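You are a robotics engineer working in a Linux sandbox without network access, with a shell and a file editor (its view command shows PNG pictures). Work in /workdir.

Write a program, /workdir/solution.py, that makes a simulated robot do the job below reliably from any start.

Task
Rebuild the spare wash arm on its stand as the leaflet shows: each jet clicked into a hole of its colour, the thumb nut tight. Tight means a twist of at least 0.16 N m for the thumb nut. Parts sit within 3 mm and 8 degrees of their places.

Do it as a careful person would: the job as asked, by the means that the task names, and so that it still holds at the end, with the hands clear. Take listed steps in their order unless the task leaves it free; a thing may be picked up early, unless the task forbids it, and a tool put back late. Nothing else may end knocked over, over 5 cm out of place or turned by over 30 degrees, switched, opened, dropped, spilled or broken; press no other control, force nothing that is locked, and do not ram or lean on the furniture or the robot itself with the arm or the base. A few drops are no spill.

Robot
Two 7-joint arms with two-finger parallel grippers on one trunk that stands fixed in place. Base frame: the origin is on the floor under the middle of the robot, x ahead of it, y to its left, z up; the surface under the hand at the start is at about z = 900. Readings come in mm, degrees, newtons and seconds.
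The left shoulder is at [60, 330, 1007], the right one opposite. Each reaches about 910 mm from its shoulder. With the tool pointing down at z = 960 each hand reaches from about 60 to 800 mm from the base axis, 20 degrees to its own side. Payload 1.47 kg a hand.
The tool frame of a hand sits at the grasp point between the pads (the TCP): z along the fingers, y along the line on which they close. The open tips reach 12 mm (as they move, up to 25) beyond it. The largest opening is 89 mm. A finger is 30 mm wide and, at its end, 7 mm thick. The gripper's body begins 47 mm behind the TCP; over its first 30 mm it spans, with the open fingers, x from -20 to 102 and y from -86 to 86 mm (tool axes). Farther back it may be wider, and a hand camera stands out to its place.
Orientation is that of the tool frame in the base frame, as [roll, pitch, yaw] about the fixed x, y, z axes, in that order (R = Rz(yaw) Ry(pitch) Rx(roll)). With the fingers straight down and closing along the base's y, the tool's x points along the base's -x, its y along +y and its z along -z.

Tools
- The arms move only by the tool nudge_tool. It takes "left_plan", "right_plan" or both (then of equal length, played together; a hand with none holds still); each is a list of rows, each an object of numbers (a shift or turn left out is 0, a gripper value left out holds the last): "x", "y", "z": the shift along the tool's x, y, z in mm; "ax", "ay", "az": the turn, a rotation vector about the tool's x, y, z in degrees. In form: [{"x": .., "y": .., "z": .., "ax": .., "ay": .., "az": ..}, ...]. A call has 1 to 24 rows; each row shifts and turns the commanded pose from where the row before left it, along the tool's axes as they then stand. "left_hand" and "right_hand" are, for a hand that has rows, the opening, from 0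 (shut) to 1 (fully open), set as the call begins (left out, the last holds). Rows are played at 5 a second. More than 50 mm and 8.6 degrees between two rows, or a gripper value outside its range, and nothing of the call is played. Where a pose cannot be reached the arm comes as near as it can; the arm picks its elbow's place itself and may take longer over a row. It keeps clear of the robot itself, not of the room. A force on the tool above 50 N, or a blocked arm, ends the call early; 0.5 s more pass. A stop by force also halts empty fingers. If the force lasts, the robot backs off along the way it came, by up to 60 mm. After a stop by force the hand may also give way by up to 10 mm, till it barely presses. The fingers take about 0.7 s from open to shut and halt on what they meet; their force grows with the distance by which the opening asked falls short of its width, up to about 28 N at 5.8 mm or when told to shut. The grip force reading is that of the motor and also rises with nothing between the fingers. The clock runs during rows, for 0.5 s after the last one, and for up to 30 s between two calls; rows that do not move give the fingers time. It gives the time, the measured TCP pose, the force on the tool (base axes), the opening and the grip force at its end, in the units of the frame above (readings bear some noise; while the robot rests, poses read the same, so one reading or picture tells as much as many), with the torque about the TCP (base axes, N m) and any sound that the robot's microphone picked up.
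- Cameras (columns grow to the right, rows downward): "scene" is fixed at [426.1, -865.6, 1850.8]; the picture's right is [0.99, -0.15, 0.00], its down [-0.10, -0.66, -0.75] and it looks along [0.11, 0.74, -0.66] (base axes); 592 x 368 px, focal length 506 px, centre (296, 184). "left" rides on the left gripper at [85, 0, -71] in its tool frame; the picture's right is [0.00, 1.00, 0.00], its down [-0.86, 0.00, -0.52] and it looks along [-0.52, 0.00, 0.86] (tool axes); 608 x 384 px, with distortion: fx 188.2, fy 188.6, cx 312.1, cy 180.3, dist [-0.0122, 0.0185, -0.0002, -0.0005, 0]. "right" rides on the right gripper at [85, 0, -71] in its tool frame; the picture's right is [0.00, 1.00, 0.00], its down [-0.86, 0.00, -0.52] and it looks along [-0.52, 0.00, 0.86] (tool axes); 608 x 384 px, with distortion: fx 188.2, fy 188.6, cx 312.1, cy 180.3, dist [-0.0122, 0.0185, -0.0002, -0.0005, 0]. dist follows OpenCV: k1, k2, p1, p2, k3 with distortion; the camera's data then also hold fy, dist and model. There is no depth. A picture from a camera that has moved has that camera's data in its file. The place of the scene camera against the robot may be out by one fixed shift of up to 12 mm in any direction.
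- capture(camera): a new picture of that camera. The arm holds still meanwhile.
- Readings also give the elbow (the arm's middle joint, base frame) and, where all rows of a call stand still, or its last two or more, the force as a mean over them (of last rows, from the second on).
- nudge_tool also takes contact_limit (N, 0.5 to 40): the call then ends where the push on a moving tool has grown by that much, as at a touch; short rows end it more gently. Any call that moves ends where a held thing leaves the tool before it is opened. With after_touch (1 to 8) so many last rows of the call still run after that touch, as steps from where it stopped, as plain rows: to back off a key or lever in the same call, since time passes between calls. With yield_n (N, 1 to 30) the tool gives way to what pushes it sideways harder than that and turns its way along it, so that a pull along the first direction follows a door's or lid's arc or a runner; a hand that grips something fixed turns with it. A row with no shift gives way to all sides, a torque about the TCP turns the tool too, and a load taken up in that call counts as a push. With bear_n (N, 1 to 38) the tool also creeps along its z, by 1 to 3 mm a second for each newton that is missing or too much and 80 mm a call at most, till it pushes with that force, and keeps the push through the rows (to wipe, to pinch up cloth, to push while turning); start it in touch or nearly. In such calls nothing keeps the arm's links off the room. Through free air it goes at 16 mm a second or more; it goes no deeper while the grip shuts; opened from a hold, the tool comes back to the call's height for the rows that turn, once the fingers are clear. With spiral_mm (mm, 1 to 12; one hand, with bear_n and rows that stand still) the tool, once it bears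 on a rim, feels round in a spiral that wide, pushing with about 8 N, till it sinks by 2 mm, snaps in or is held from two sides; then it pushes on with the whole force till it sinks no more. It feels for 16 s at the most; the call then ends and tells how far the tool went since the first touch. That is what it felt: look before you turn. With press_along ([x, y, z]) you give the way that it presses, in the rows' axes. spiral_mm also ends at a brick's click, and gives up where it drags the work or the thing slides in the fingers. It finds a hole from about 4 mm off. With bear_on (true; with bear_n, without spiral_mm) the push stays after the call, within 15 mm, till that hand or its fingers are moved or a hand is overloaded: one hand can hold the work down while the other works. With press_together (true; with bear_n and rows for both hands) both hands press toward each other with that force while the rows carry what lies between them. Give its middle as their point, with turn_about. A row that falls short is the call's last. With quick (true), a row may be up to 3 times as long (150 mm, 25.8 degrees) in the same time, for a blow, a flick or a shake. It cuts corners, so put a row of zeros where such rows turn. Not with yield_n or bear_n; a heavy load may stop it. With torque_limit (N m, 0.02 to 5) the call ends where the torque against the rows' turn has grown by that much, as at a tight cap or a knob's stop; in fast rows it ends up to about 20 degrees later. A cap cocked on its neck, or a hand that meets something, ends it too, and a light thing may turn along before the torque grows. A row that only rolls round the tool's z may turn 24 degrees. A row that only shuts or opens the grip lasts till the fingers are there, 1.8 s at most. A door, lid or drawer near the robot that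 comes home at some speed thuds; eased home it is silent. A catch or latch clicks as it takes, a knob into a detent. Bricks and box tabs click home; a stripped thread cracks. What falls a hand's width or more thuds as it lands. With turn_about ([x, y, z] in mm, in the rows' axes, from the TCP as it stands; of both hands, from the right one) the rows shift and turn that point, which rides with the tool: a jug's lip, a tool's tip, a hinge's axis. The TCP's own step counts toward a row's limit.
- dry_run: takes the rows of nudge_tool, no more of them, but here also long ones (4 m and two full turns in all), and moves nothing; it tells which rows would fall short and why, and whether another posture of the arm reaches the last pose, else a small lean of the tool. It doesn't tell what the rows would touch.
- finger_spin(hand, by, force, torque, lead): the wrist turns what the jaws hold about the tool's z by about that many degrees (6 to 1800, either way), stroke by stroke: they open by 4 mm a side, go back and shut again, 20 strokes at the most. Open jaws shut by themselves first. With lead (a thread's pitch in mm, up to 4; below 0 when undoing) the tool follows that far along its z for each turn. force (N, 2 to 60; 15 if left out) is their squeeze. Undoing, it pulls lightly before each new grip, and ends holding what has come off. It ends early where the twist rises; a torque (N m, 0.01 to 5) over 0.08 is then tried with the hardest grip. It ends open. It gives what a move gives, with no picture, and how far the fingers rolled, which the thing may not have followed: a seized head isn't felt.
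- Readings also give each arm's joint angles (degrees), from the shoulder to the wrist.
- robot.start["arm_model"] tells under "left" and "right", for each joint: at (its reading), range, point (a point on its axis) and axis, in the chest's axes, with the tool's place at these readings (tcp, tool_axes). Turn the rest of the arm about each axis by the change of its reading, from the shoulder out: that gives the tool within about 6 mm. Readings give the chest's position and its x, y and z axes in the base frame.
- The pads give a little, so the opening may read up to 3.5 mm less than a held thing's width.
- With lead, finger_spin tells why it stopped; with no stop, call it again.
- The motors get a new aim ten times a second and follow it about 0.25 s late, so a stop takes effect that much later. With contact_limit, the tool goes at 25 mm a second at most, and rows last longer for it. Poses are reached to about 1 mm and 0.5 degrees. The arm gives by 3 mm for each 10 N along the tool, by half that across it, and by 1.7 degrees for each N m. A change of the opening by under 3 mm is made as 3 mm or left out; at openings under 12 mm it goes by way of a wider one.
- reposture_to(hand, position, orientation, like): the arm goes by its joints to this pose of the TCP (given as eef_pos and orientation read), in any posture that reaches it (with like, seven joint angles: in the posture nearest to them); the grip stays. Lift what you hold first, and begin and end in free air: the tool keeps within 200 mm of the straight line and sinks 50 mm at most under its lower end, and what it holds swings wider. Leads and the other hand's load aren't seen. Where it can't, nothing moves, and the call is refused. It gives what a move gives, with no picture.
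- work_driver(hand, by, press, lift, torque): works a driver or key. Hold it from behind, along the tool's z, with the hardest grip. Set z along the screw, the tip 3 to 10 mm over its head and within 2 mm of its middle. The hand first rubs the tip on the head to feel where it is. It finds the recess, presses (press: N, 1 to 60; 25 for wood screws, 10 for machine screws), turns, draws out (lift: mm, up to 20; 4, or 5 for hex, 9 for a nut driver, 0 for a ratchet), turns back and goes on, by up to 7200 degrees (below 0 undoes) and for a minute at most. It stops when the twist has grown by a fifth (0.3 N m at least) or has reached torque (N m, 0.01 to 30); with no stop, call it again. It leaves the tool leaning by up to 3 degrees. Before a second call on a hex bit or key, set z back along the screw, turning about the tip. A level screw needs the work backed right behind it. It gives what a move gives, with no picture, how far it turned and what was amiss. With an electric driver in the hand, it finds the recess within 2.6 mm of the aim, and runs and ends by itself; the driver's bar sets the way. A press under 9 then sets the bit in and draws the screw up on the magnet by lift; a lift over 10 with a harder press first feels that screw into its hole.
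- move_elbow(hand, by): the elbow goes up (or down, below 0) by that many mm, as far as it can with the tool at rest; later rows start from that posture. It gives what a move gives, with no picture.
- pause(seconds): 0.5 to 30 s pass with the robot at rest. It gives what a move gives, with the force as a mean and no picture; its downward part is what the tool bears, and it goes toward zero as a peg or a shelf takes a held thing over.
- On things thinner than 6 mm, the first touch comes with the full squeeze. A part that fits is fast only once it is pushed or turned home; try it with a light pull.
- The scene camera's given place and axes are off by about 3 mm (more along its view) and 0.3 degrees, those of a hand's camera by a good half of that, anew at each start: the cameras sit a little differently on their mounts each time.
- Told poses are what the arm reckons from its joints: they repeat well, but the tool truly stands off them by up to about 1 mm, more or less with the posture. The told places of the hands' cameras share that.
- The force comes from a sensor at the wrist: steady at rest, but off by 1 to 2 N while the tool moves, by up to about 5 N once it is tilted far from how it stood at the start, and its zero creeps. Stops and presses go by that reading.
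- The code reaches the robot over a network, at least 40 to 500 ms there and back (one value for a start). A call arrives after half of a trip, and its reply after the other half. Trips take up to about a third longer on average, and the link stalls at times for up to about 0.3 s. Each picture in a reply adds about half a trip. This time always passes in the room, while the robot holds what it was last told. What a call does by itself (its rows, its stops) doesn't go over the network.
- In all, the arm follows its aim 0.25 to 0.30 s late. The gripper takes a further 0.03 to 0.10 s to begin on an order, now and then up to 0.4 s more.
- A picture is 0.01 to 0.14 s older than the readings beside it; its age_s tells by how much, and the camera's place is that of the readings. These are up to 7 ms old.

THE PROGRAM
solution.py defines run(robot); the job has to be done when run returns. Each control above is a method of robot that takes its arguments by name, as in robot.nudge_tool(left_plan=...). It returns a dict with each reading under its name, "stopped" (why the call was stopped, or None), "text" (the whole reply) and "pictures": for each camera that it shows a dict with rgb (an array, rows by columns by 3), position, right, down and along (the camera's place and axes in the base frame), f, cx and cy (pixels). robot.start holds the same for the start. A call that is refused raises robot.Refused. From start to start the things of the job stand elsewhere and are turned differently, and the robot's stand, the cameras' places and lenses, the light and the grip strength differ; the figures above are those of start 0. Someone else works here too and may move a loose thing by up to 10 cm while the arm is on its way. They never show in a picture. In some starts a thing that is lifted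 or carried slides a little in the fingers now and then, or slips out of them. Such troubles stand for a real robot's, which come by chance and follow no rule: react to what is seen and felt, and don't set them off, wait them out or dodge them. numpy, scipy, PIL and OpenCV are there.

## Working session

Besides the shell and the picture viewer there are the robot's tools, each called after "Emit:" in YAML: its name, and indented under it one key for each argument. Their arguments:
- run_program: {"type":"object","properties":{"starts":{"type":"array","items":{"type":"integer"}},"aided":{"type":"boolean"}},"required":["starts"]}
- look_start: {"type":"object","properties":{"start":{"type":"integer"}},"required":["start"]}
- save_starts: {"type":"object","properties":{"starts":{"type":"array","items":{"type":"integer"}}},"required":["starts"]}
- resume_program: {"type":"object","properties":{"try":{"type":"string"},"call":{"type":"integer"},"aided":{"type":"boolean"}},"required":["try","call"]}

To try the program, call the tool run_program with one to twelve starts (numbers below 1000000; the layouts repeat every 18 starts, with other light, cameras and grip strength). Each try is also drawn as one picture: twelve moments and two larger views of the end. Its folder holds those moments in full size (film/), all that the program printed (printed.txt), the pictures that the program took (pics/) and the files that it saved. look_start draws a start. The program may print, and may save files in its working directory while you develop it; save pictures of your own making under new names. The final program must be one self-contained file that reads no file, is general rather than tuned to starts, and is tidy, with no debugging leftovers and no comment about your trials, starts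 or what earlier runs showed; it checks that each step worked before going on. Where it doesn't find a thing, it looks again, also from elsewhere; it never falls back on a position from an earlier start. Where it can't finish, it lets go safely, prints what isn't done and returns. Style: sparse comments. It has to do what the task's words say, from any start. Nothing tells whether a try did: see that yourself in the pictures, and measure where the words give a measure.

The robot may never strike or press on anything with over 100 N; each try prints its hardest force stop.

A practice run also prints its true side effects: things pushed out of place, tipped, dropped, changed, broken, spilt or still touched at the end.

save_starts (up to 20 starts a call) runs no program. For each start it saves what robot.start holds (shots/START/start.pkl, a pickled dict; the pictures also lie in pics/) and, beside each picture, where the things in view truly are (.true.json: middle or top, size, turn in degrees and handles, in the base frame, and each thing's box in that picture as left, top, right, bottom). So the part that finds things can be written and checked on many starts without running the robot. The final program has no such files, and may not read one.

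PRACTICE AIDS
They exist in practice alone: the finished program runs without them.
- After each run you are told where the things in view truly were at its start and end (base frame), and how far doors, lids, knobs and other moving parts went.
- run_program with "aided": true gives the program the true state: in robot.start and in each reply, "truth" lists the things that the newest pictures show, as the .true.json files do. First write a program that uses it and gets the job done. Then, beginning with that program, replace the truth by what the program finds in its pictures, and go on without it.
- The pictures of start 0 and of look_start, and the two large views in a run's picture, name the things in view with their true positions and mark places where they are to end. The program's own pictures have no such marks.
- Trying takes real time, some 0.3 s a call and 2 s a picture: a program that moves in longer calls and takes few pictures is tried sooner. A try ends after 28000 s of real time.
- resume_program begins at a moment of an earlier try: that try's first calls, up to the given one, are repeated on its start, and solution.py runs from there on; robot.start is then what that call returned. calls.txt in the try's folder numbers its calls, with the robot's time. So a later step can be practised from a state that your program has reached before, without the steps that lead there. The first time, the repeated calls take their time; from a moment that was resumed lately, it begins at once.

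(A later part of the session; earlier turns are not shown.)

View /workdir/v/end069.png

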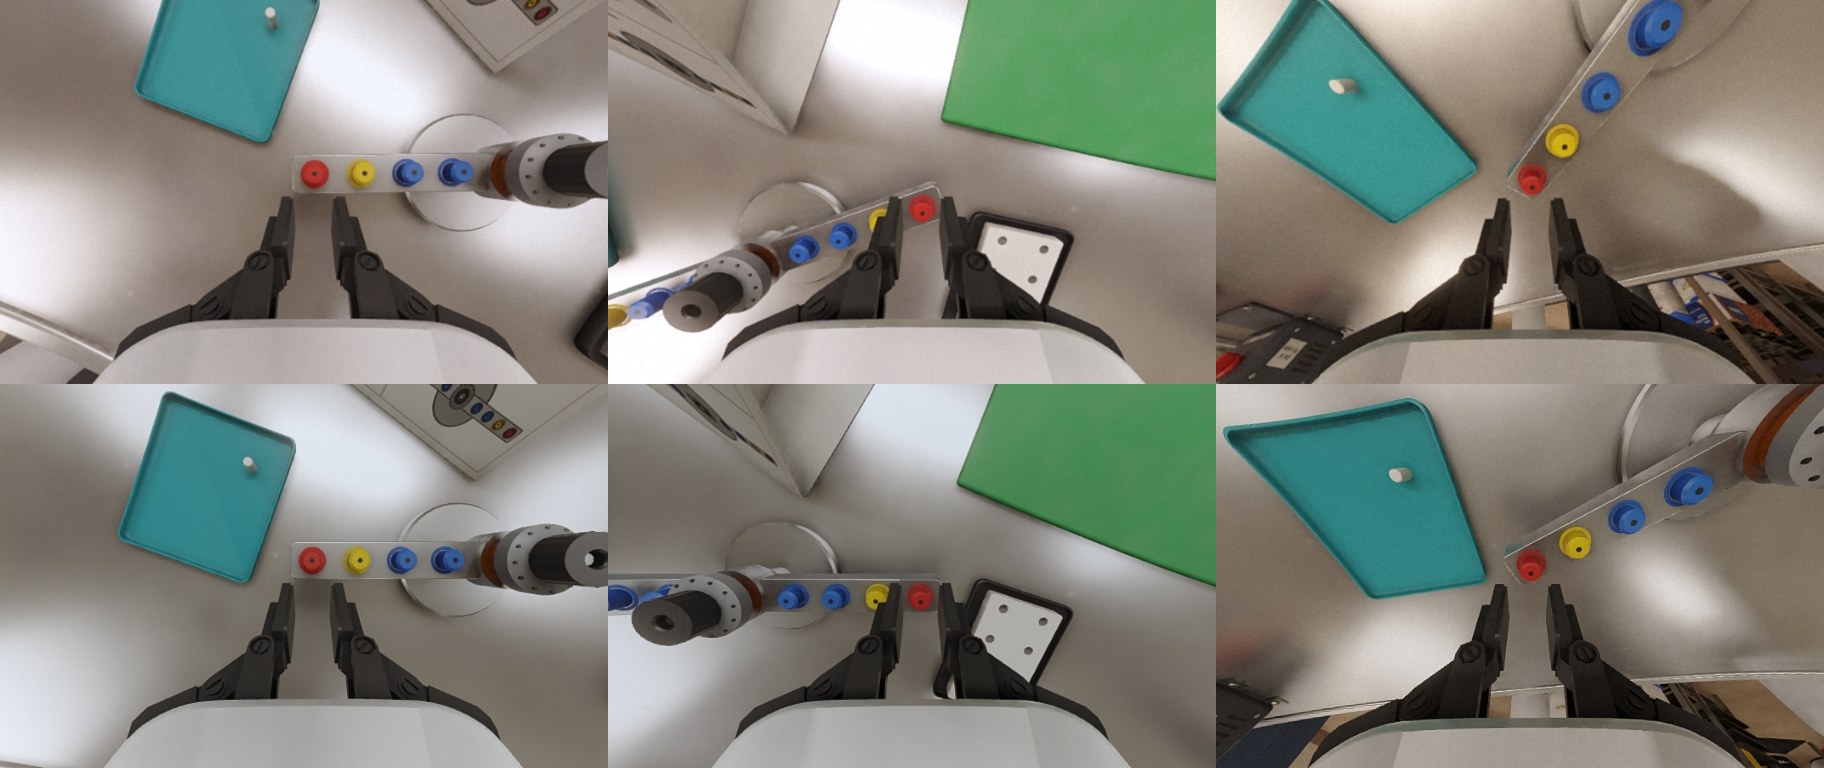

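Emit:
run_program:
  starts: [700014,700015,700016,700017,700018,700019,33333,148921,377770,555125,808080,999001]

```text
start 700014: the program ran to its end; ended at 982 s after 655 calls; force stops 0; side effects: none; picture: runs/070_start700014/film.png
truly, at the start (base frame, mm): spindle stand middle [587.0, 55.0, 959.0], turned 75.0 degrees; bearing ring middle [596.0, 198.0, 906.0], turned -104.0 degrees; spare wash arm middle [436.0, 21.0, 913.0], turned 86.0 degrees; hub bush middle [640.0, 304.0, 920.0], turned -93.0 degrees; rinse rose middle [644.0, 382.0, 911.0], turned -93.0 degrees; thumb nut middle [554.0, 388.0, 913.0], turned -93.0 degrees; spray jet middle [552.0, -299.0, 921.0], turned -87.0 degrees; spray jet middle [609.0, -126.0, 909.0], turned -128.0 degrees; spray jet middle [557.0, -131.0, 909.0], turned 98.0 degrees; spray jet middle [597.0, -297.0, 921.0], turned -87.0 degrees; spray jet middle [640.0, -239.0, 921.0], turned -87.0 degrees; spray jet middle [507.0, -301.0, 921.0], turned -87.0 degrees; spray jet middle [642.0, -295.0, 921.0], turned -87.0 degrees; spray jet middle [599.0, -184.0, 909.0], turned 56.0 degrees; jet tray middle [573.0, -270.0, 910.0], turned -87.0 degrees
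truly, at the end (base frame, mm): spindle stand middle [588.0, 55.0, 959.0], turned 75.0 degrees; spare wash arm middle [588.0, 54.0, 965.0], turned 117.0 degrees; hub bush middle [588.0, 54.0, 974.0], turned -120.0 degrees; rinse rose middle [588.0, 54.0, 997.0], turned -126.0 degrees; thumb nut middle [587.0, 54.0, 1014.0], turned -123.0 degrees; spray jet middle [613.0, 5.0, 975.0], turned -62.0 degrees; spray jet middle [631.0, -31.0, 975.0], turned -122.0 degrees; spray jet middle [649.0, -66.0, 975.0], turned -109.0 degrees; spray jet middle [508.0, 210.0, 975.0], turned -60.0 degrees; spray jet middle [545.0, 138.0, 975.0], turned -74.0 degrees; spray jet middle [563.0, 103.0, 975.0], turned -58.0 degrees; spray jet middle [527.0, 174.0, 975.0], turned -59.0 degrees; spray jet middle [668.0, -102.0, 975.0], turned 151.0 degrees; hub parts tray middle [597.0, 346.0, 911.0], turned -93.0 degrees; jet tray middle [573.0, -270.0, 910.0], turned -87.0 degrees

start 700015: the program ran to its end; ended at 1313 s after 755 calls; force stops 0; side effects: none; picture: runs/070_start700015/film.png
truly, at the start (base frame, mm): spindle stand middle [635.0, 24.0, 959.0], turned -86.0 degrees; bearing ring middle [595.0, 171.0, 906.0], turned -44.0 degrees; spare wash arm middle [476.0, 36.0, 913.0], turned -103.0 degrees; hub bush middle [679.0, 314.0, 920.0], turned -85.0 degrees; rinse rose middle [673.0, 392.0, 911.0], turned -85.0 degrees; thumb nut middle [583.0, 386.0, 913.0], turned -85.0 degrees; spray jet middle [608.0, -298.0, 921.0], turned -90.0 degrees; spray jet middle [646.0, -185.0, 909.0], turned 167.0 degrees; spray jet middle [671.0, -146.0, 909.0], turned -146.0 degrees; spray jet middle [653.0, -298.0, 921.0], turned -90.0 degrees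; spray jet middle [698.0, -242.0, 921.0], turned -90.0 degrees; spray jet middle [563.0, -298.0, 921.0], turned -90.0 degrees; spray jet middle [698.0, -298.0, 921.0], turned -90.0 degrees; spray jet middle [607.0, -137.0, 909.0], turned -164.0 degrees; jet tray middle [630.0, -270.0, 910.0], turned -90.0 degrees
truly, at the end (base frame, mm): spindle stand middle [636.0, 24.0, 959.0], turned -86.0 degrees; spare wash arm middle [636.0, 25.0, 965.0], turned -60.0 degrees; hub bush middle [636.0, 25.0, 974.0], turned -112.0 degrees; rinse rose middle [636.0, 24.0, 997.0], turned -163.0 degrees; thumb nut middle [636.0, 25.0, 1014.0], turned -113.0 degrees; spray jet middle [609.0, 73.0, 975.0], turned -70.0 degrees; spray jet middle [684.0, -57.0, 975.0], turned -151.0 degrees; spray jet middle [704.0, -91.0, 975.0], turned -108.0 degrees; spray jet middle [549.0, 177.0, 975.0], turned -60.0 degrees; spray jet middle [589.0, 108.0, 975.0], turned -73.0 degrees; spray jet middle [664.0, -22.0, 975.0], turned -61.0 degrees; spray jet middle [569.0, 142.0, 975.0], turned -60.0 degrees; spray jet middle [724.0, -126.0, 975.0], turned -104.0 degrees; hub parts tray middle [631.0, 350.0, 911.0], turned -85.0 degrees; jet tray middle [630.0, -270.0, 910.0], turned -90.0 degrees
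truly, parts that move: label drawer slides from 0 (shut) to 240 (open) mm: 0 at the start, 0 to 0 on the way, 0 at the end

start 700016: the program ran to its end; ended at 1136 s after 673 calls; force stops 0; side effects: none; picture: runs/070_start700016/film.png
truly, at the start (base frame, mm): spindle stand middle [592.0, 21.0, 959.0], turned -81.0 degrees; bearing ring middle [538.0, 300.0, 910.0], turned -95.0 degrees; spare wash arm middle [428.0, 75.0, 913.0], turned -93.0 degrees; hub bush middle [628.0, 292.0, 920.0], turned -95.0 degrees; rinse rose middle [634.0, 370.0, 911.0], turned -95.0 degrees; thumb nut middle [545.0, 379.0, 913.0], turned -95.0 degrees; spray jet middle [558.0, -298.0, 920.0], turned -90.0 degrees; spray jet middle [617.0, -151.0, 909.0], turned -59.0 degrees; spray jet middle [468.0, -219.0, 909.0], turned -32.0 degrees; spray jet middle [603.0, -298.0, 920.0], turned -90.0 degrees; spray jet middle [648.0, -242.0, 920.0], turned -90.0 degrees; spray jet middle [513.0, -298.0, 920.0], turned -90.0 degrees; spray jet middle [648.0, -298.0, 920.0], turned -90.0 degrees; spray jet middle [522.0, -183.0, 909.0], turned -166.0 degrees; jet tray middle [580.0, -270.0, 910.0], turned -90.0 degrees
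truly, at the end (base frame, mm): spindle stand middle [593.0, 20.0, 959.0], turned -81.0 degrees; spare wash arm middle [594.0, 21.0, 965.0], turned -64.0 degrees; hub bush middle [593.0, 21.0, 974.0], turned -131.0 degrees; rinse rose middle [593.0, 21.0, 997.0], turned -165.0 degrees; thumb nut middle [593.0, 21.0, 1014.0], turned -126.0 degrees; spray jet middle [569.0, 70.0, 975.0], turned -61.0 degrees; spray jet middle [636.0, -64.0, 975.0], turned -96.0 degrees; spray jet middle [654.0, -100.0, 975.0], turned -85.0 degrees; spray jet middle [516.0, 178.0, 975.0], turned -64.0 degrees; spray jet middle [552.0, 106.0, 975.0], turned -77.0 degrees; spray jet middle [618.0, -28.0, 975.0], turned -64.0 degrees; spray jet middle [534.0, 142.0, 975.0], turned -67.0 degrees; spray jet middle [671.0, -136.0, 975.0], turned -114.0 degrees; hub parts tray middle [586.0, 336.0, 911.0], turned -95.0 degrees; jet tray middle [580.0, -270.0, 910.0], turned -90.0 degrees

start 700017: the program ran to its end; ended at 1021 s after 671 calls; force stops 0; side effects: none; picture: runs/070_start700017/film.png
truly, at the start (base frame, mm): spindle stand middle [640.0, 119.0, 959.0], turned -3.0 degrees; bearing ring middle [605.0, 353.0, 910.0], turned -94.0 degrees; spare wash arm middle [474.0, 135.0, 913.0], turned -90.0 degrees; hub bush middle [695.0, 347.0, 920.0], turned -94.0 degrees; rinse rose middle [700.0, 425.0, 911.0], turned -94.0 degrees; thumb nut middle [610.0, 433.0, 913.0], turned -94.0 degrees; spray jet middle [608.0, -248.0, 920.0], turned -90.0 degrees; spray jet middle [616.0, -124.0, 909.0], turned -4.0 degrees; spray jet middle [572.0, -91.0, 909.0], turned 77.0 degrees; spray jet middle [653.0, -248.0, 920.0], turned -90.0 degrees; spray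 jet middle [698.0, -192.0, 920.0], turned -90.0 degrees; spray jet middle [563.0, -248.0, 920.0], turned -90.0 degrees; spray jet middle [698.0, -248.0, 920.0], turned -90.0 degrees; spray jet middle [523.0, -187.0, 909.0], turned -89.0 degrees; jet tray middle [630.0, -220.0, 910.0], turned -90.0 degrees
truly, at the end (base frame, mm): spindle stand middle [640.0, 119.0, 959.0], turned -3.0 degrees; bearing ring middle [640.0, 118.0, 946.0], turned -127.0 degrees; spare wash arm middle [639.0, 119.0, 965.0], turned -76.0 degrees; hub bush middle [639.0, 118.0, 974.0], turned -117.0 degrees; rinse rose middle [639.0, 118.0, 997.0], turned -155.0 degrees; thumb nut middle [639.0, 119.0, 1014.0], turned -125.0 degrees; spray jet middle [625.0, 172.0, 975.0], turned -88.0 degrees; spray jet middle [663.0, 27.0, 975.0], turned 175.0 degrees; spray jet middle [673.0, -12.0, 975.0], turned -118.0 degrees; spray jet middle [595.0, 288.0, 975.0], turned -91.0 degrees; spray jet middle [615.0, 211.0, 975.0], turned -89.0 degrees; spray jet middle [653.0, 65.0, 975.0], turned -92.0 degrees; spray jet middle [605.0, 249.0, 975.0], turned -77.0 degrees; spray jet middle [683.0, -51.0, 975.0], turned -106.0 degrees; hub parts tray middle [652.0, 390.0, 911.0], turned -94.0 degrees

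start 700018: the program ran to its end; ended at 1253 s after 690 calls; force stops 0; side effects: none; picture: runs/070_start700018/film.png
truly, at the start (base frame, mm): spindle stand middle [594.0, 50.0, 959.0], turned -35.0 degrees; bearing ring middle [531.0, 338.0, 910.0], turned 155.0 degrees; spare wash arm middle [517.0, 224.0, 913.0], turned -10.0 degrees; hub bush middle [617.0, 363.0, 920.0], turned -86.0 degrees; rinse rose middle [611.0, 440.0, 911.0], turned -86.0 degrees; thumb nut middle [521.0, 436.0, 913.0], turned -86.0 degrees; spray jet middle [608.0, -248.0, 920.0], turned -90.0 degrees; spray jet middle [521.0, -135.0, 909.0], turned -59.0 degrees; spray jet middle [640.0, -80.0, 909.0], turned -33.0 degrees; spray jet middle [653.0, -248.0, 920.0], turned -90.0 degrees; spray jet middle [698.0, -192.0, 920.0], turned -90.0 degrees; spray jet middle [563.0, -248.0, 920.0], turned -90.0 degrees; spray jet middle [698.0, -248.0, 920.0], turned -90.0 degrees; spray jet middle [598.0, -123.0, 909.0], turned 71.0 degrees; jet tray middle [630.0, -220.0, 910.0], turned -90.0 degrees; hub parts tray middle [569.0, 399.0, 911.0], turned -86.0 degrees
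truly, at the end (base frame, mm): spindle stand middle [596.0, 51.0, 959.0], turned -37.0 degrees; bearing ring middle [596.0, 51.0, 946.0], turned -147.0 degrees; spare wash arm middle [596.0, 52.0, 965.0], turned -110.0 degrees; hub bush middle [596.0, 52.0, 974.0], turned -167.0 degrees; rinse rose middle [595.0, 51.0, 997.0], turned -154.0 degrees; thumb nut middle [595.0, 51.0, 1014.0], turned -127.0 degrees; spray jet middle [615.0, 104.0, 975.0], turned -123.0 degrees; spray jet middle [564.0, -37.0, 975.0], turned -179.0 degrees; spray jet middle [550.0, -75.0, 975.0], turned 127.0 degrees; spray jet middle [655.0, 217.0, 975.0], turned -81.0 degrees; spray jet middle [628.0, 141.0, 975.0], turned -123.0 degrees; spray jet middle [577.0, 0.0, 975.0], turned -126.0 degrees; spray jet middle [642.0, 179.0, 975.0], turned -64.0 degrees; spray jet middle [536.0, -113.0, 975.0], turned 175.0 degrees; hub parts tray middle [569.0, 399.0, 911.0], turned -86.0 degrees

start 700019: the program ran to its end; ended at 1148 s after 620 calls; force stops 0; side effects: none; picture: runs/070_start700019/film.png
truly, at the start (base frame, mm): spindle stand middle [590.0, 30.0, 959.0], turned -90.0 degrees; bearing ring middle [562.0, 156.0, 906.0], turned -58.0 degrees; spare wash arm middle [450.0, 32.0, 913.0], turned -85.0 degrees; hub bush middle [666.0, 273.0, 920.0], turned -98.0 degrees; rinse rose middle [678.0, 350.0, 911.0], turned -98.0 degrees; thumb nut middle [589.0, 365.0, 913.0], turned -98.0 degrees; spray jet middle [558.0, -298.0, 921.0], turned -90.0 degrees; spray jet middle [530.0, -149.0, 909.0], turned -170.0 degrees; spray jet middle [570.0, -175.0, 909.0], turned -86.0 degrees; spray jet middle [603.0, -298.0, 921.0], turned -90.0 degrees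; spray jet middle [648.0, -242.0, 921.0], turned -90.0 degrees; spray jet middle [513.0, -298.0, 921.0], turned -90.0 degrees; spray jet middle [648.0, -298.0, 921.0], turned -90.0 degrees; spray jet middle [489.0, -190.0, 909.0], turned 47.0 degrees; jet tray middle [580.0, -270.0, 910.0], turned -90.0 degrees
truly, at the end (base frame, mm): spindle stand middle [590.0, 30.0, 959.0], turned -90.0 degrees; spare wash arm middle [591.0, 31.0, 965.0], turned -65.0 degrees; hub bush middle [591.0, 31.0, 974.0], turned -126.0 degrees; rinse rose middle [591.0, 31.0, 997.0], turned -174.0 degrees; thumb nut middle [590.0, 31.0, 1014.0], turned -132.0 degrees; spray jet middle [568.0, 81.0, 975.0], turned -64.0 degrees; spray jet middle [632.0, -55.0, 975.0], turned -76.0 degrees; spray jet middle [649.0, -91.0, 975.0], turned -110.0 degrees; spray jet middle [516.0, 190.0, 975.0], turned -66.0 degrees; spray jet middle [551.0, 117.0, 975.0], turned -79.0 degrees; spray jet middle [614.0, -18.0, 975.0], turned -67.0 degrees; spray jet middle [534.0, 154.0, 975.0], turned -65.0 degrees; spray jet middle [666.0, -127.0, 975.0], turned -118.0 degrees; jet tray middle [581.0, -272.0, 910.0], turned -90.0 degrees; hub parts tray middle [628.0, 319.0, 911.0], turned -98.0 degrees

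start 33333: the program ran to its end; ended at 1040 s after 690 calls; force stops 0; side effects: none; picture: runs/070_start33333/film.png
truly, at the start (base frame, mm): spindle stand middle [640.0, 119.0, 959.0], turned -3.0 degrees; bearing ring middle [605.0, 353.0, 910.0], turned -94.0 degrees; spare wash arm middle [474.0, 135.0, 913.0], turned -90.0 degrees; hub bush middle [695.0, 347.0, 920.0], turned -94.0 degrees; rinse rose middle [700.0, 425.0, 911.0], turned -94.0 degrees; thumb nut middle [610.0, 433.0, 913.0], turned -94.0 degrees; spray jet middle [608.0, -248.0, 920.0], turned -90.0 degrees; spray jet middle [616.0, -124.0, 909.0], turned -4.0 degrees; spray jet middle [572.0, -91.0, 909.0], turned 77.0 degrees; spray jet middle [653.0, -248.0, 920.0], turned -90.0 degrees; spray jet middle [698.0, -192.0, 920.0], turned -90.0 degrees; spray jet middle [563.0, -248.0, 920.0], turned -90.0 degrees; spray jet middle [698.0, -248.0, 920.0], turned -90.0 degrees; spray jet middle [523.0, -187.0, 909.0], turned -89.0 degrees; jet tray middle [630.0, -220.0, 910.0], turned -90.0 degrees
truly, at the end (base frame, mm): spindle stand middle [640.0, 119.0, 959.0], turned -3.0 degrees; bearing ring middle [640.0, 119.0, 946.0], turned -119.0 degrees; spare wash arm middle [640.0, 118.0, 965.0], turned -74.0 degrees; hub bush middle [640.0, 118.0, 974.0], turned -117.0 degrees; rinse rose middle [640.0, 119.0, 997.0], turned -155.0 degrees; thumb nut middle [640.0, 119.0, 1014.0], turned -124.0 degrees; spray jet middle [625.0, 171.0, 975.0], turned -87.0 degrees; spray jet middle [665.0, 27.0, 975.0], turned -180.0 degrees; spray jet middle [676.0, -12.0, 975.0], turned -120.0 degrees; spray jet middle [593.0, 287.0, 975.0], turned -90.0 degrees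; spray jet middle [614.0, 210.0, 975.0], turned -73.0 degrees; spray jet middle [655.0, 65.0, 975.0], turned -56.0 degrees; spray jet middle [604.0, 248.0, 975.0], turned -75.0 degrees; spray jet middle [687.0, -50.0, 975.0], turned -124.0 degrees; hub parts tray middle [652.0, 390.0, 911.0], turned -94.0 degrees

start 148921: the program ran to its end; ended at 962 s after 694 calls; force stops 0; side effects: none; picture: runs/070_start148921/film.png
truly, at the start (base frame, mm): spindle stand middle [585.0, 36.0, 959.0], turned -94.0 degrees; bearing ring middle [561.0, 161.0, 906.0], turned -97.0 degrees; spare wash arm middle [452.0, 33.0, 913.0], turned -90.0 degrees; hub bush middle [607.0, 304.0, 920.0], turned -95.0 degrees; rinse rose middle [615.0, 382.0, 911.0], turned -95.0 degrees; thumb nut middle [525.0, 392.0, 913.0], turned -95.0 degrees; spray jet middle [557.0, -296.0, 920.0], turned -96.0 degrees; spray jet middle [579.0, -205.0, 917.0], turned -73.0 degrees; spray jet middle [596.0, -181.0, 909.0], turned -104.0 degrees; spray jet middle [602.0, -300.0, 920.0], turned -96.0 degrees; spray jet middle [652.0, -249.0, 920.0], turned -96.0 degrees; spray jet middle [512.0, -291.0, 920.0], turned -96.0 degrees; spray jet middle [646.0, -305.0, 920.0], turned -96.0 degrees; spray jet middle [471.0, -242.0, 912.0], turned 147.0 degrees; jet tray middle [582.0, -270.0, 910.0], turned -96.0 degrees
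truly, at the end (base frame, mm): spindle stand middle [585.0, 36.0, 959.0], turned -94.0 degrees; spare wash arm middle [586.0, 37.0, 965.0], turned -60.0 degrees; hub bush middle [586.0, 37.0, 974.0], turned -123.0 degrees; rinse rose middle [586.0, 37.0, 997.0], turned -161.0 degrees; thumb nut middle [585.0, 37.0, 1014.0], turned -112.0 degrees; spray jet middle [558.0, 85.0, 975.0], turned -65.0 degrees; spray jet middle [633.0, -45.0, 975.0], turned -151.0 degrees; spray jet middle [653.0, -79.0, 975.0], turned -131.0 degrees; spray jet middle [498.0, 189.0, 975.0], turned -67.0 degrees; spray jet middle [538.0, 120.0, 975.0], turned -76.0 degrees; spray jet middle [613.0, -10.0, 975.0], turned -67.0 degrees; spray jet middle [518.0, 154.0, 975.0], turned -72.0 degrees; spray jet middle [673.0, -114.0, 975.0], turned -121.0 degrees; hub parts tray middle [566.0, 348.0, 911.0], turned -95.0 degrees; jet tray middle [582.0, -269.0, 910.0], turned -95.0 degrees
truly, parts that move: label drawer slides from 0 (shut) to 240 (open) mm: 0 at the start, 0 to 0 on the way, 0 at the end

start 377770: the program ran to its end; ended at 1276 s after 758 calls; force stops 0; side effects: none; picture: runs/070_start377770/film.png
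truly, at the start (base frame, mm): spindle stand middle [587.0, -13.0, 959.0], turned -87.0 degrees; bearing ring middle [535.0, 180.0, 906.0], turned -108.0 degrees; spare wash arm middle [425.0, 51.0, 913.0], turned -90.0 degrees; hub bush middle [626.0, 315.0, 920.0], turned -82.0 degrees; rinse rose middle [616.0, 392.0, 911.0], turned -82.0 degrees; thumb nut middle [527.0, 382.0, 913.0], turned -82.0 degrees; spray jet middle [581.0, -296.0, 921.0], turned -88.0 degrees; spray jet middle [642.0, -173.0, 909.0], turned 30.0 degrees; spray jet middle [486.0, -229.0, 912.0], turned -165.0 degrees; spray jet middle [626.0, -295.0, 921.0], turned -88.0 degrees; spray jet middle [669.0, -237.0, 921.0], turned -88.0 degrees; spray jet middle [536.0, -297.0, 921.0], turned -88.0 degrees; spray jet middle [671.0, -293.0, 921.0], turned -88.0 degrees; spray jet middle [531.0, -161.0, 909.0], turned -144.0 degrees; jet tray middle [602.0, -267.0, 910.0], turned -88.0 degrees; hub parts tray middle [576.0, 348.0, 911.0], turned -82.0 degrees
truly, at the end (base frame, mm): spindle stand middle [587.0, -13.0, 959.0], turned -87.0 degrees; bearing ring middle [587.0, -12.0, 946.0], turned -124.0 degrees; spare wash arm middle [587.0, -13.0, 965.0], turned -72.0 degrees; hub bush middle [587.0, -12.0, 974.0], turned -123.0 degrees; rinse rose middle [587.0, -12.0, 997.0], turned -86.0 degrees; thumb nut middle [587.0, -12.0, 1014.0], turned -138.0 degrees; spray jet middle [570.0, 40.0, 975.0], turned -69.0 degrees; spray jet middle [617.0, -103.0, 975.0], turned 62.0 degrees; spray jet middle [630.0, -141.0, 975.0], turned -73.0 degrees; spray jet middle [533.0, 154.0, 975.0], turned -58.0 degrees; spray jet middle [558.0, 78.0, 975.0], turned -85.0 degrees; spray jet middle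 [605.0, -65.0, 975.0], turned -72.0 degrees; spray jet middle [545.0, 116.0, 975.0], turned -70.0 degrees; spray jet middle [642.0, -179.0, 975.0], turned -133.0 degrees; hub parts tray middle [576.0, 348.0, 911.0], turned -82.0 degrees; jet tray middle [602.0, -267.0, 910.0], turned -88.0 degrees

start 555125: the program ran to its end; ended at 1111 s after 632 calls; force stops 0; side effects: none; picture: runs/070_start555125/film.png
truly, at the start (base frame, mm): spindle stand middle [592.0, 32.0, 959.0], turned -100.0 degrees; bearing ring middle [541.0, 180.0, 906.0], turned -31.0 degrees; spare wash arm middle [425.0, 26.0, 913.0], turned -97.0 degrees; hub bush middle [648.0, 295.0, 920.0], turned -90.0 degrees; rinse rose middle [648.0, 373.0, 911.0], turned -90.0 degrees; thumb nut middle [558.0, 376.0, 913.0], turned -90.0 degrees; spray jet middle [543.0, -298.0, 921.0], turned -89.0 degrees; spray jet middle [494.0, -212.0, 915.0], turned -103.0 degrees; spray jet middle [587.0, -210.0, 915.0], turned 94.0 degrees; spray jet middle [588.0, -297.0, 921.0], turned -89.0 degrees; spray jet middle [632.0, -240.0, 921.0], turned -89.0 degrees; spray jet middle [498.0, -299.0, 921.0], turned -89.0 degrees; spray jet middle [633.0, -296.0, 921.0], turned -89.0 degrees; spray jet middle [603.0, -161.0, 909.0], turned 62.0 degrees; jet tray middle [565.0, -269.0, 910.0], turned -89.0 degrees; hub parts tray middle [603.0, 335.0, 911.0], turned -90.0 degrees
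truly, at the end (base frame, mm): spindle stand middle [592.0, 32.0, 959.0], turned -100.0 degrees; spare wash arm middle [593.0, 33.0, 965.0], turned -61.0 degrees; hub bush middle [593.0, 33.0, 974.0], turned -116.0 degrees; rinse rose middle [592.0, 33.0, 997.0], turned -156.0 degrees; thumb nut middle [592.0, 33.0, 1014.0], turned -125.0 degrees; spray jet middle [620.0, -15.0, 975.0], turned -60.0 degrees; spray jet middle [640.0, -49.0, 975.0], turned -93.0 degrees; spray jet middle [659.0, -84.0, 975.0], turned -47.0 degrees; spray jet middle [507.0, 186.0, 975.0], turned 1.0 degrees; spray jet middle [546.0, 116.0, 975.0], turned -73.0 degrees; spray jet middle [566.0, 81.0, 975.0], turned -58.0 degrees; spray jet middle [527.0, 151.0, 975.0], turned -58.0 degrees; spray jet middle [679.0, -119.0, 975.0], turned -114.0 degrees; hub parts tray middle [603.0, 335.0, 911.0], turned -90.0 degrees; jet tray middle [564.0, -269.0, 910.0], turned -89.0 degrees

start 808080: the program ran to its end; ended at 1026 s after 673 calls; force stops 0; side effects: none; picture: runs/070_start808080/film.png
truly, at the start (base frame, mm): spindle stand middle [639.0, 51.0, 959.0], turned -94.0 degrees; bearing ring middle [578.0, 186.0, 906.0], turned 46.0 degrees; spare wash arm middle [486.0, 41.0, 913.0], turned -96.0 degrees; hub bush middle [666.0, 313.0, 920.0], turned -85.0 degrees; rinse rose middle [659.0, 390.0, 911.0], turned -85.0 degrees; thumb nut middle [569.0, 384.0, 913.0], turned -85.0 degrees; spray jet middle [605.0, -305.0, 920.0], turned -91.0 degrees; spray jet middle [567.0, -170.0, 909.0], turned 103.0 degrees; spray jet middle [673.0, -140.0, 909.0], turned 163.0 degrees; spray jet middle [650.0, -306.0, 920.0], turned -91.0 degrees; spray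 jet middle [696.0, -250.0, 920.0], turned -91.0 degrees; spray jet middle [560.0, -304.0, 920.0], turned -91.0 degrees; spray jet middle [695.0, -306.0, 920.0], turned -91.0 degrees; spray jet middle [638.0, -150.0, 909.0], turned 162.0 degrees; hub parts tray middle [618.0, 348.0, 911.0], turned -85.0 degrees
truly, at the end (base frame, mm): spindle stand middle [640.0, 51.0, 959.0], turned -94.0 degrees; bearing ring middle [641.0, 52.0, 946.0], turned 33.0 degrees; spare wash arm middle [640.0, 51.0, 965.0], turned -64.0 degrees; hub bush middle [641.0, 51.0, 974.0], turned -113.0 degrees; rinse rose middle [640.0, 51.0, 997.0], turned -74.0 degrees; thumb nut middle [640.0, 51.0, 1014.0], turned -111.0 degrees; spray jet middle [616.0, 100.0, 975.0], turned -63.0 degrees; spray jet middle [682.0, -35.0, 975.0], turned -114.0 degrees; spray jet middle [700.0, -70.0, 975.0], turned -140.0 degrees; spray jet middle [564.0, 208.0, 975.0], turned -66.0 degrees; spray jet middle [599.0, 136.0, 975.0], turned -64.0 degrees; spray jet middle [665.0, 1.0, 975.0], turned -66.0 degrees; spray jet middle [581.0, 172.0, 975.0], turned -66.0 degrees; spray jet middle [717.0, -106.0, 975.0], turned -138.0 degrees; hub parts tray middle [617.0, 348.0, 911.0], turned -85.0 degrees; jet tray middle [628.0, -277.0, 910.0], turned -91.0 degrees

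start 999001: the program ran to its end; ended at 986 s after 653 calls; force stops 0; side effects: none; picture: runs/070_start999001/film.png
truly, at the start (base frame, mm): spindle stand middle [589.0, 97.0, 959.0], turned -85.0 degrees; bearing ring middle [561.0, 301.0, 906.0], turned -168.0 degrees; spare wash arm middle [449.0, 135.0, 913.0], turned -97.0 degrees; hub bush middle [621.0, 406.0, 920.0], turned -91.0 degrees; rinse rose middle [622.0, 484.0, 911.0], turned -91.0 degrees; thumb nut middle [532.0, 487.0, 913.0], turned -91.0 degrees; spray jet middle [562.0, -199.0, 920.0], turned -87.0 degrees; spray jet middle [604.0, -141.0, 920.0], turned -87.0 degrees; spray jet middle [563.0, -35.0, 909.0], turned -165.0 degrees; spray jet middle [607.0, -197.0, 920.0], turned -87.0 degrees; spray jet middle [649.0, -138.0, 920.0], turned -87.0 degrees; spray jet middle [517.0, -202.0, 920.0], turned -87.0 degrees; spray jet middle [652.0, -194.0, 920.0], turned -87.0 degrees; spray jet middle [486.0, -91.0, 912.0], turned 32.0 degrees; jet tray middle [583.0, -170.0, 910.0], turned -87.0 degrees
truly, at the end (base frame, mm): spindle stand middle [590.0, 97.0, 959.0], turned -85.0 degrees; bearing ring middle [590.0, 98.0, 946.0], turned 171.0 degrees; spare wash arm middle [591.0, 97.0, 965.0], turned -59.0 degrees; hub bush middle [590.0, 97.0, 974.0], turned -121.0 degrees; rinse rose middle [590.0, 97.0, 997.0], turned -159.0 degrees; thumb nut middle [590.0, 98.0, 1014.0], turned -125.0 degrees; spray jet middle [618.0, 50.0, 975.0], turned -72.0 degrees; spray jet middle [563.0, 145.0, 975.0], turned -69.0 degrees; spray jet middle [659.0, -19.0, 975.0], turned -112.0 degrees; spray jet middle [502.0, 248.0, 975.0], turned -72.0 degrees; spray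 jet middle [542.0, 179.0, 975.0], turned -71.0 degrees; spray jet middle [639.0, 16.0, 975.0], turned -71.0 degrees; spray jet middle [522.0, 214.0, 975.0], turned -74.0 degrees; spray jet middle [679.0, -53.0, 975.0], turned -11.0 degrees; hub parts tray middle [577.0, 447.0, 911.0], turned -91.0 degrees
```

```bash
cd /workdir && cmp solution.py final_v7.py && echo same && python3 -m py_compile solution.py && wc -l solution.py && grep -nE "open\(|np\.load|pickle|imread|imwrite|truth" solution.py | head
```

```text
same
2156 solution.py
```

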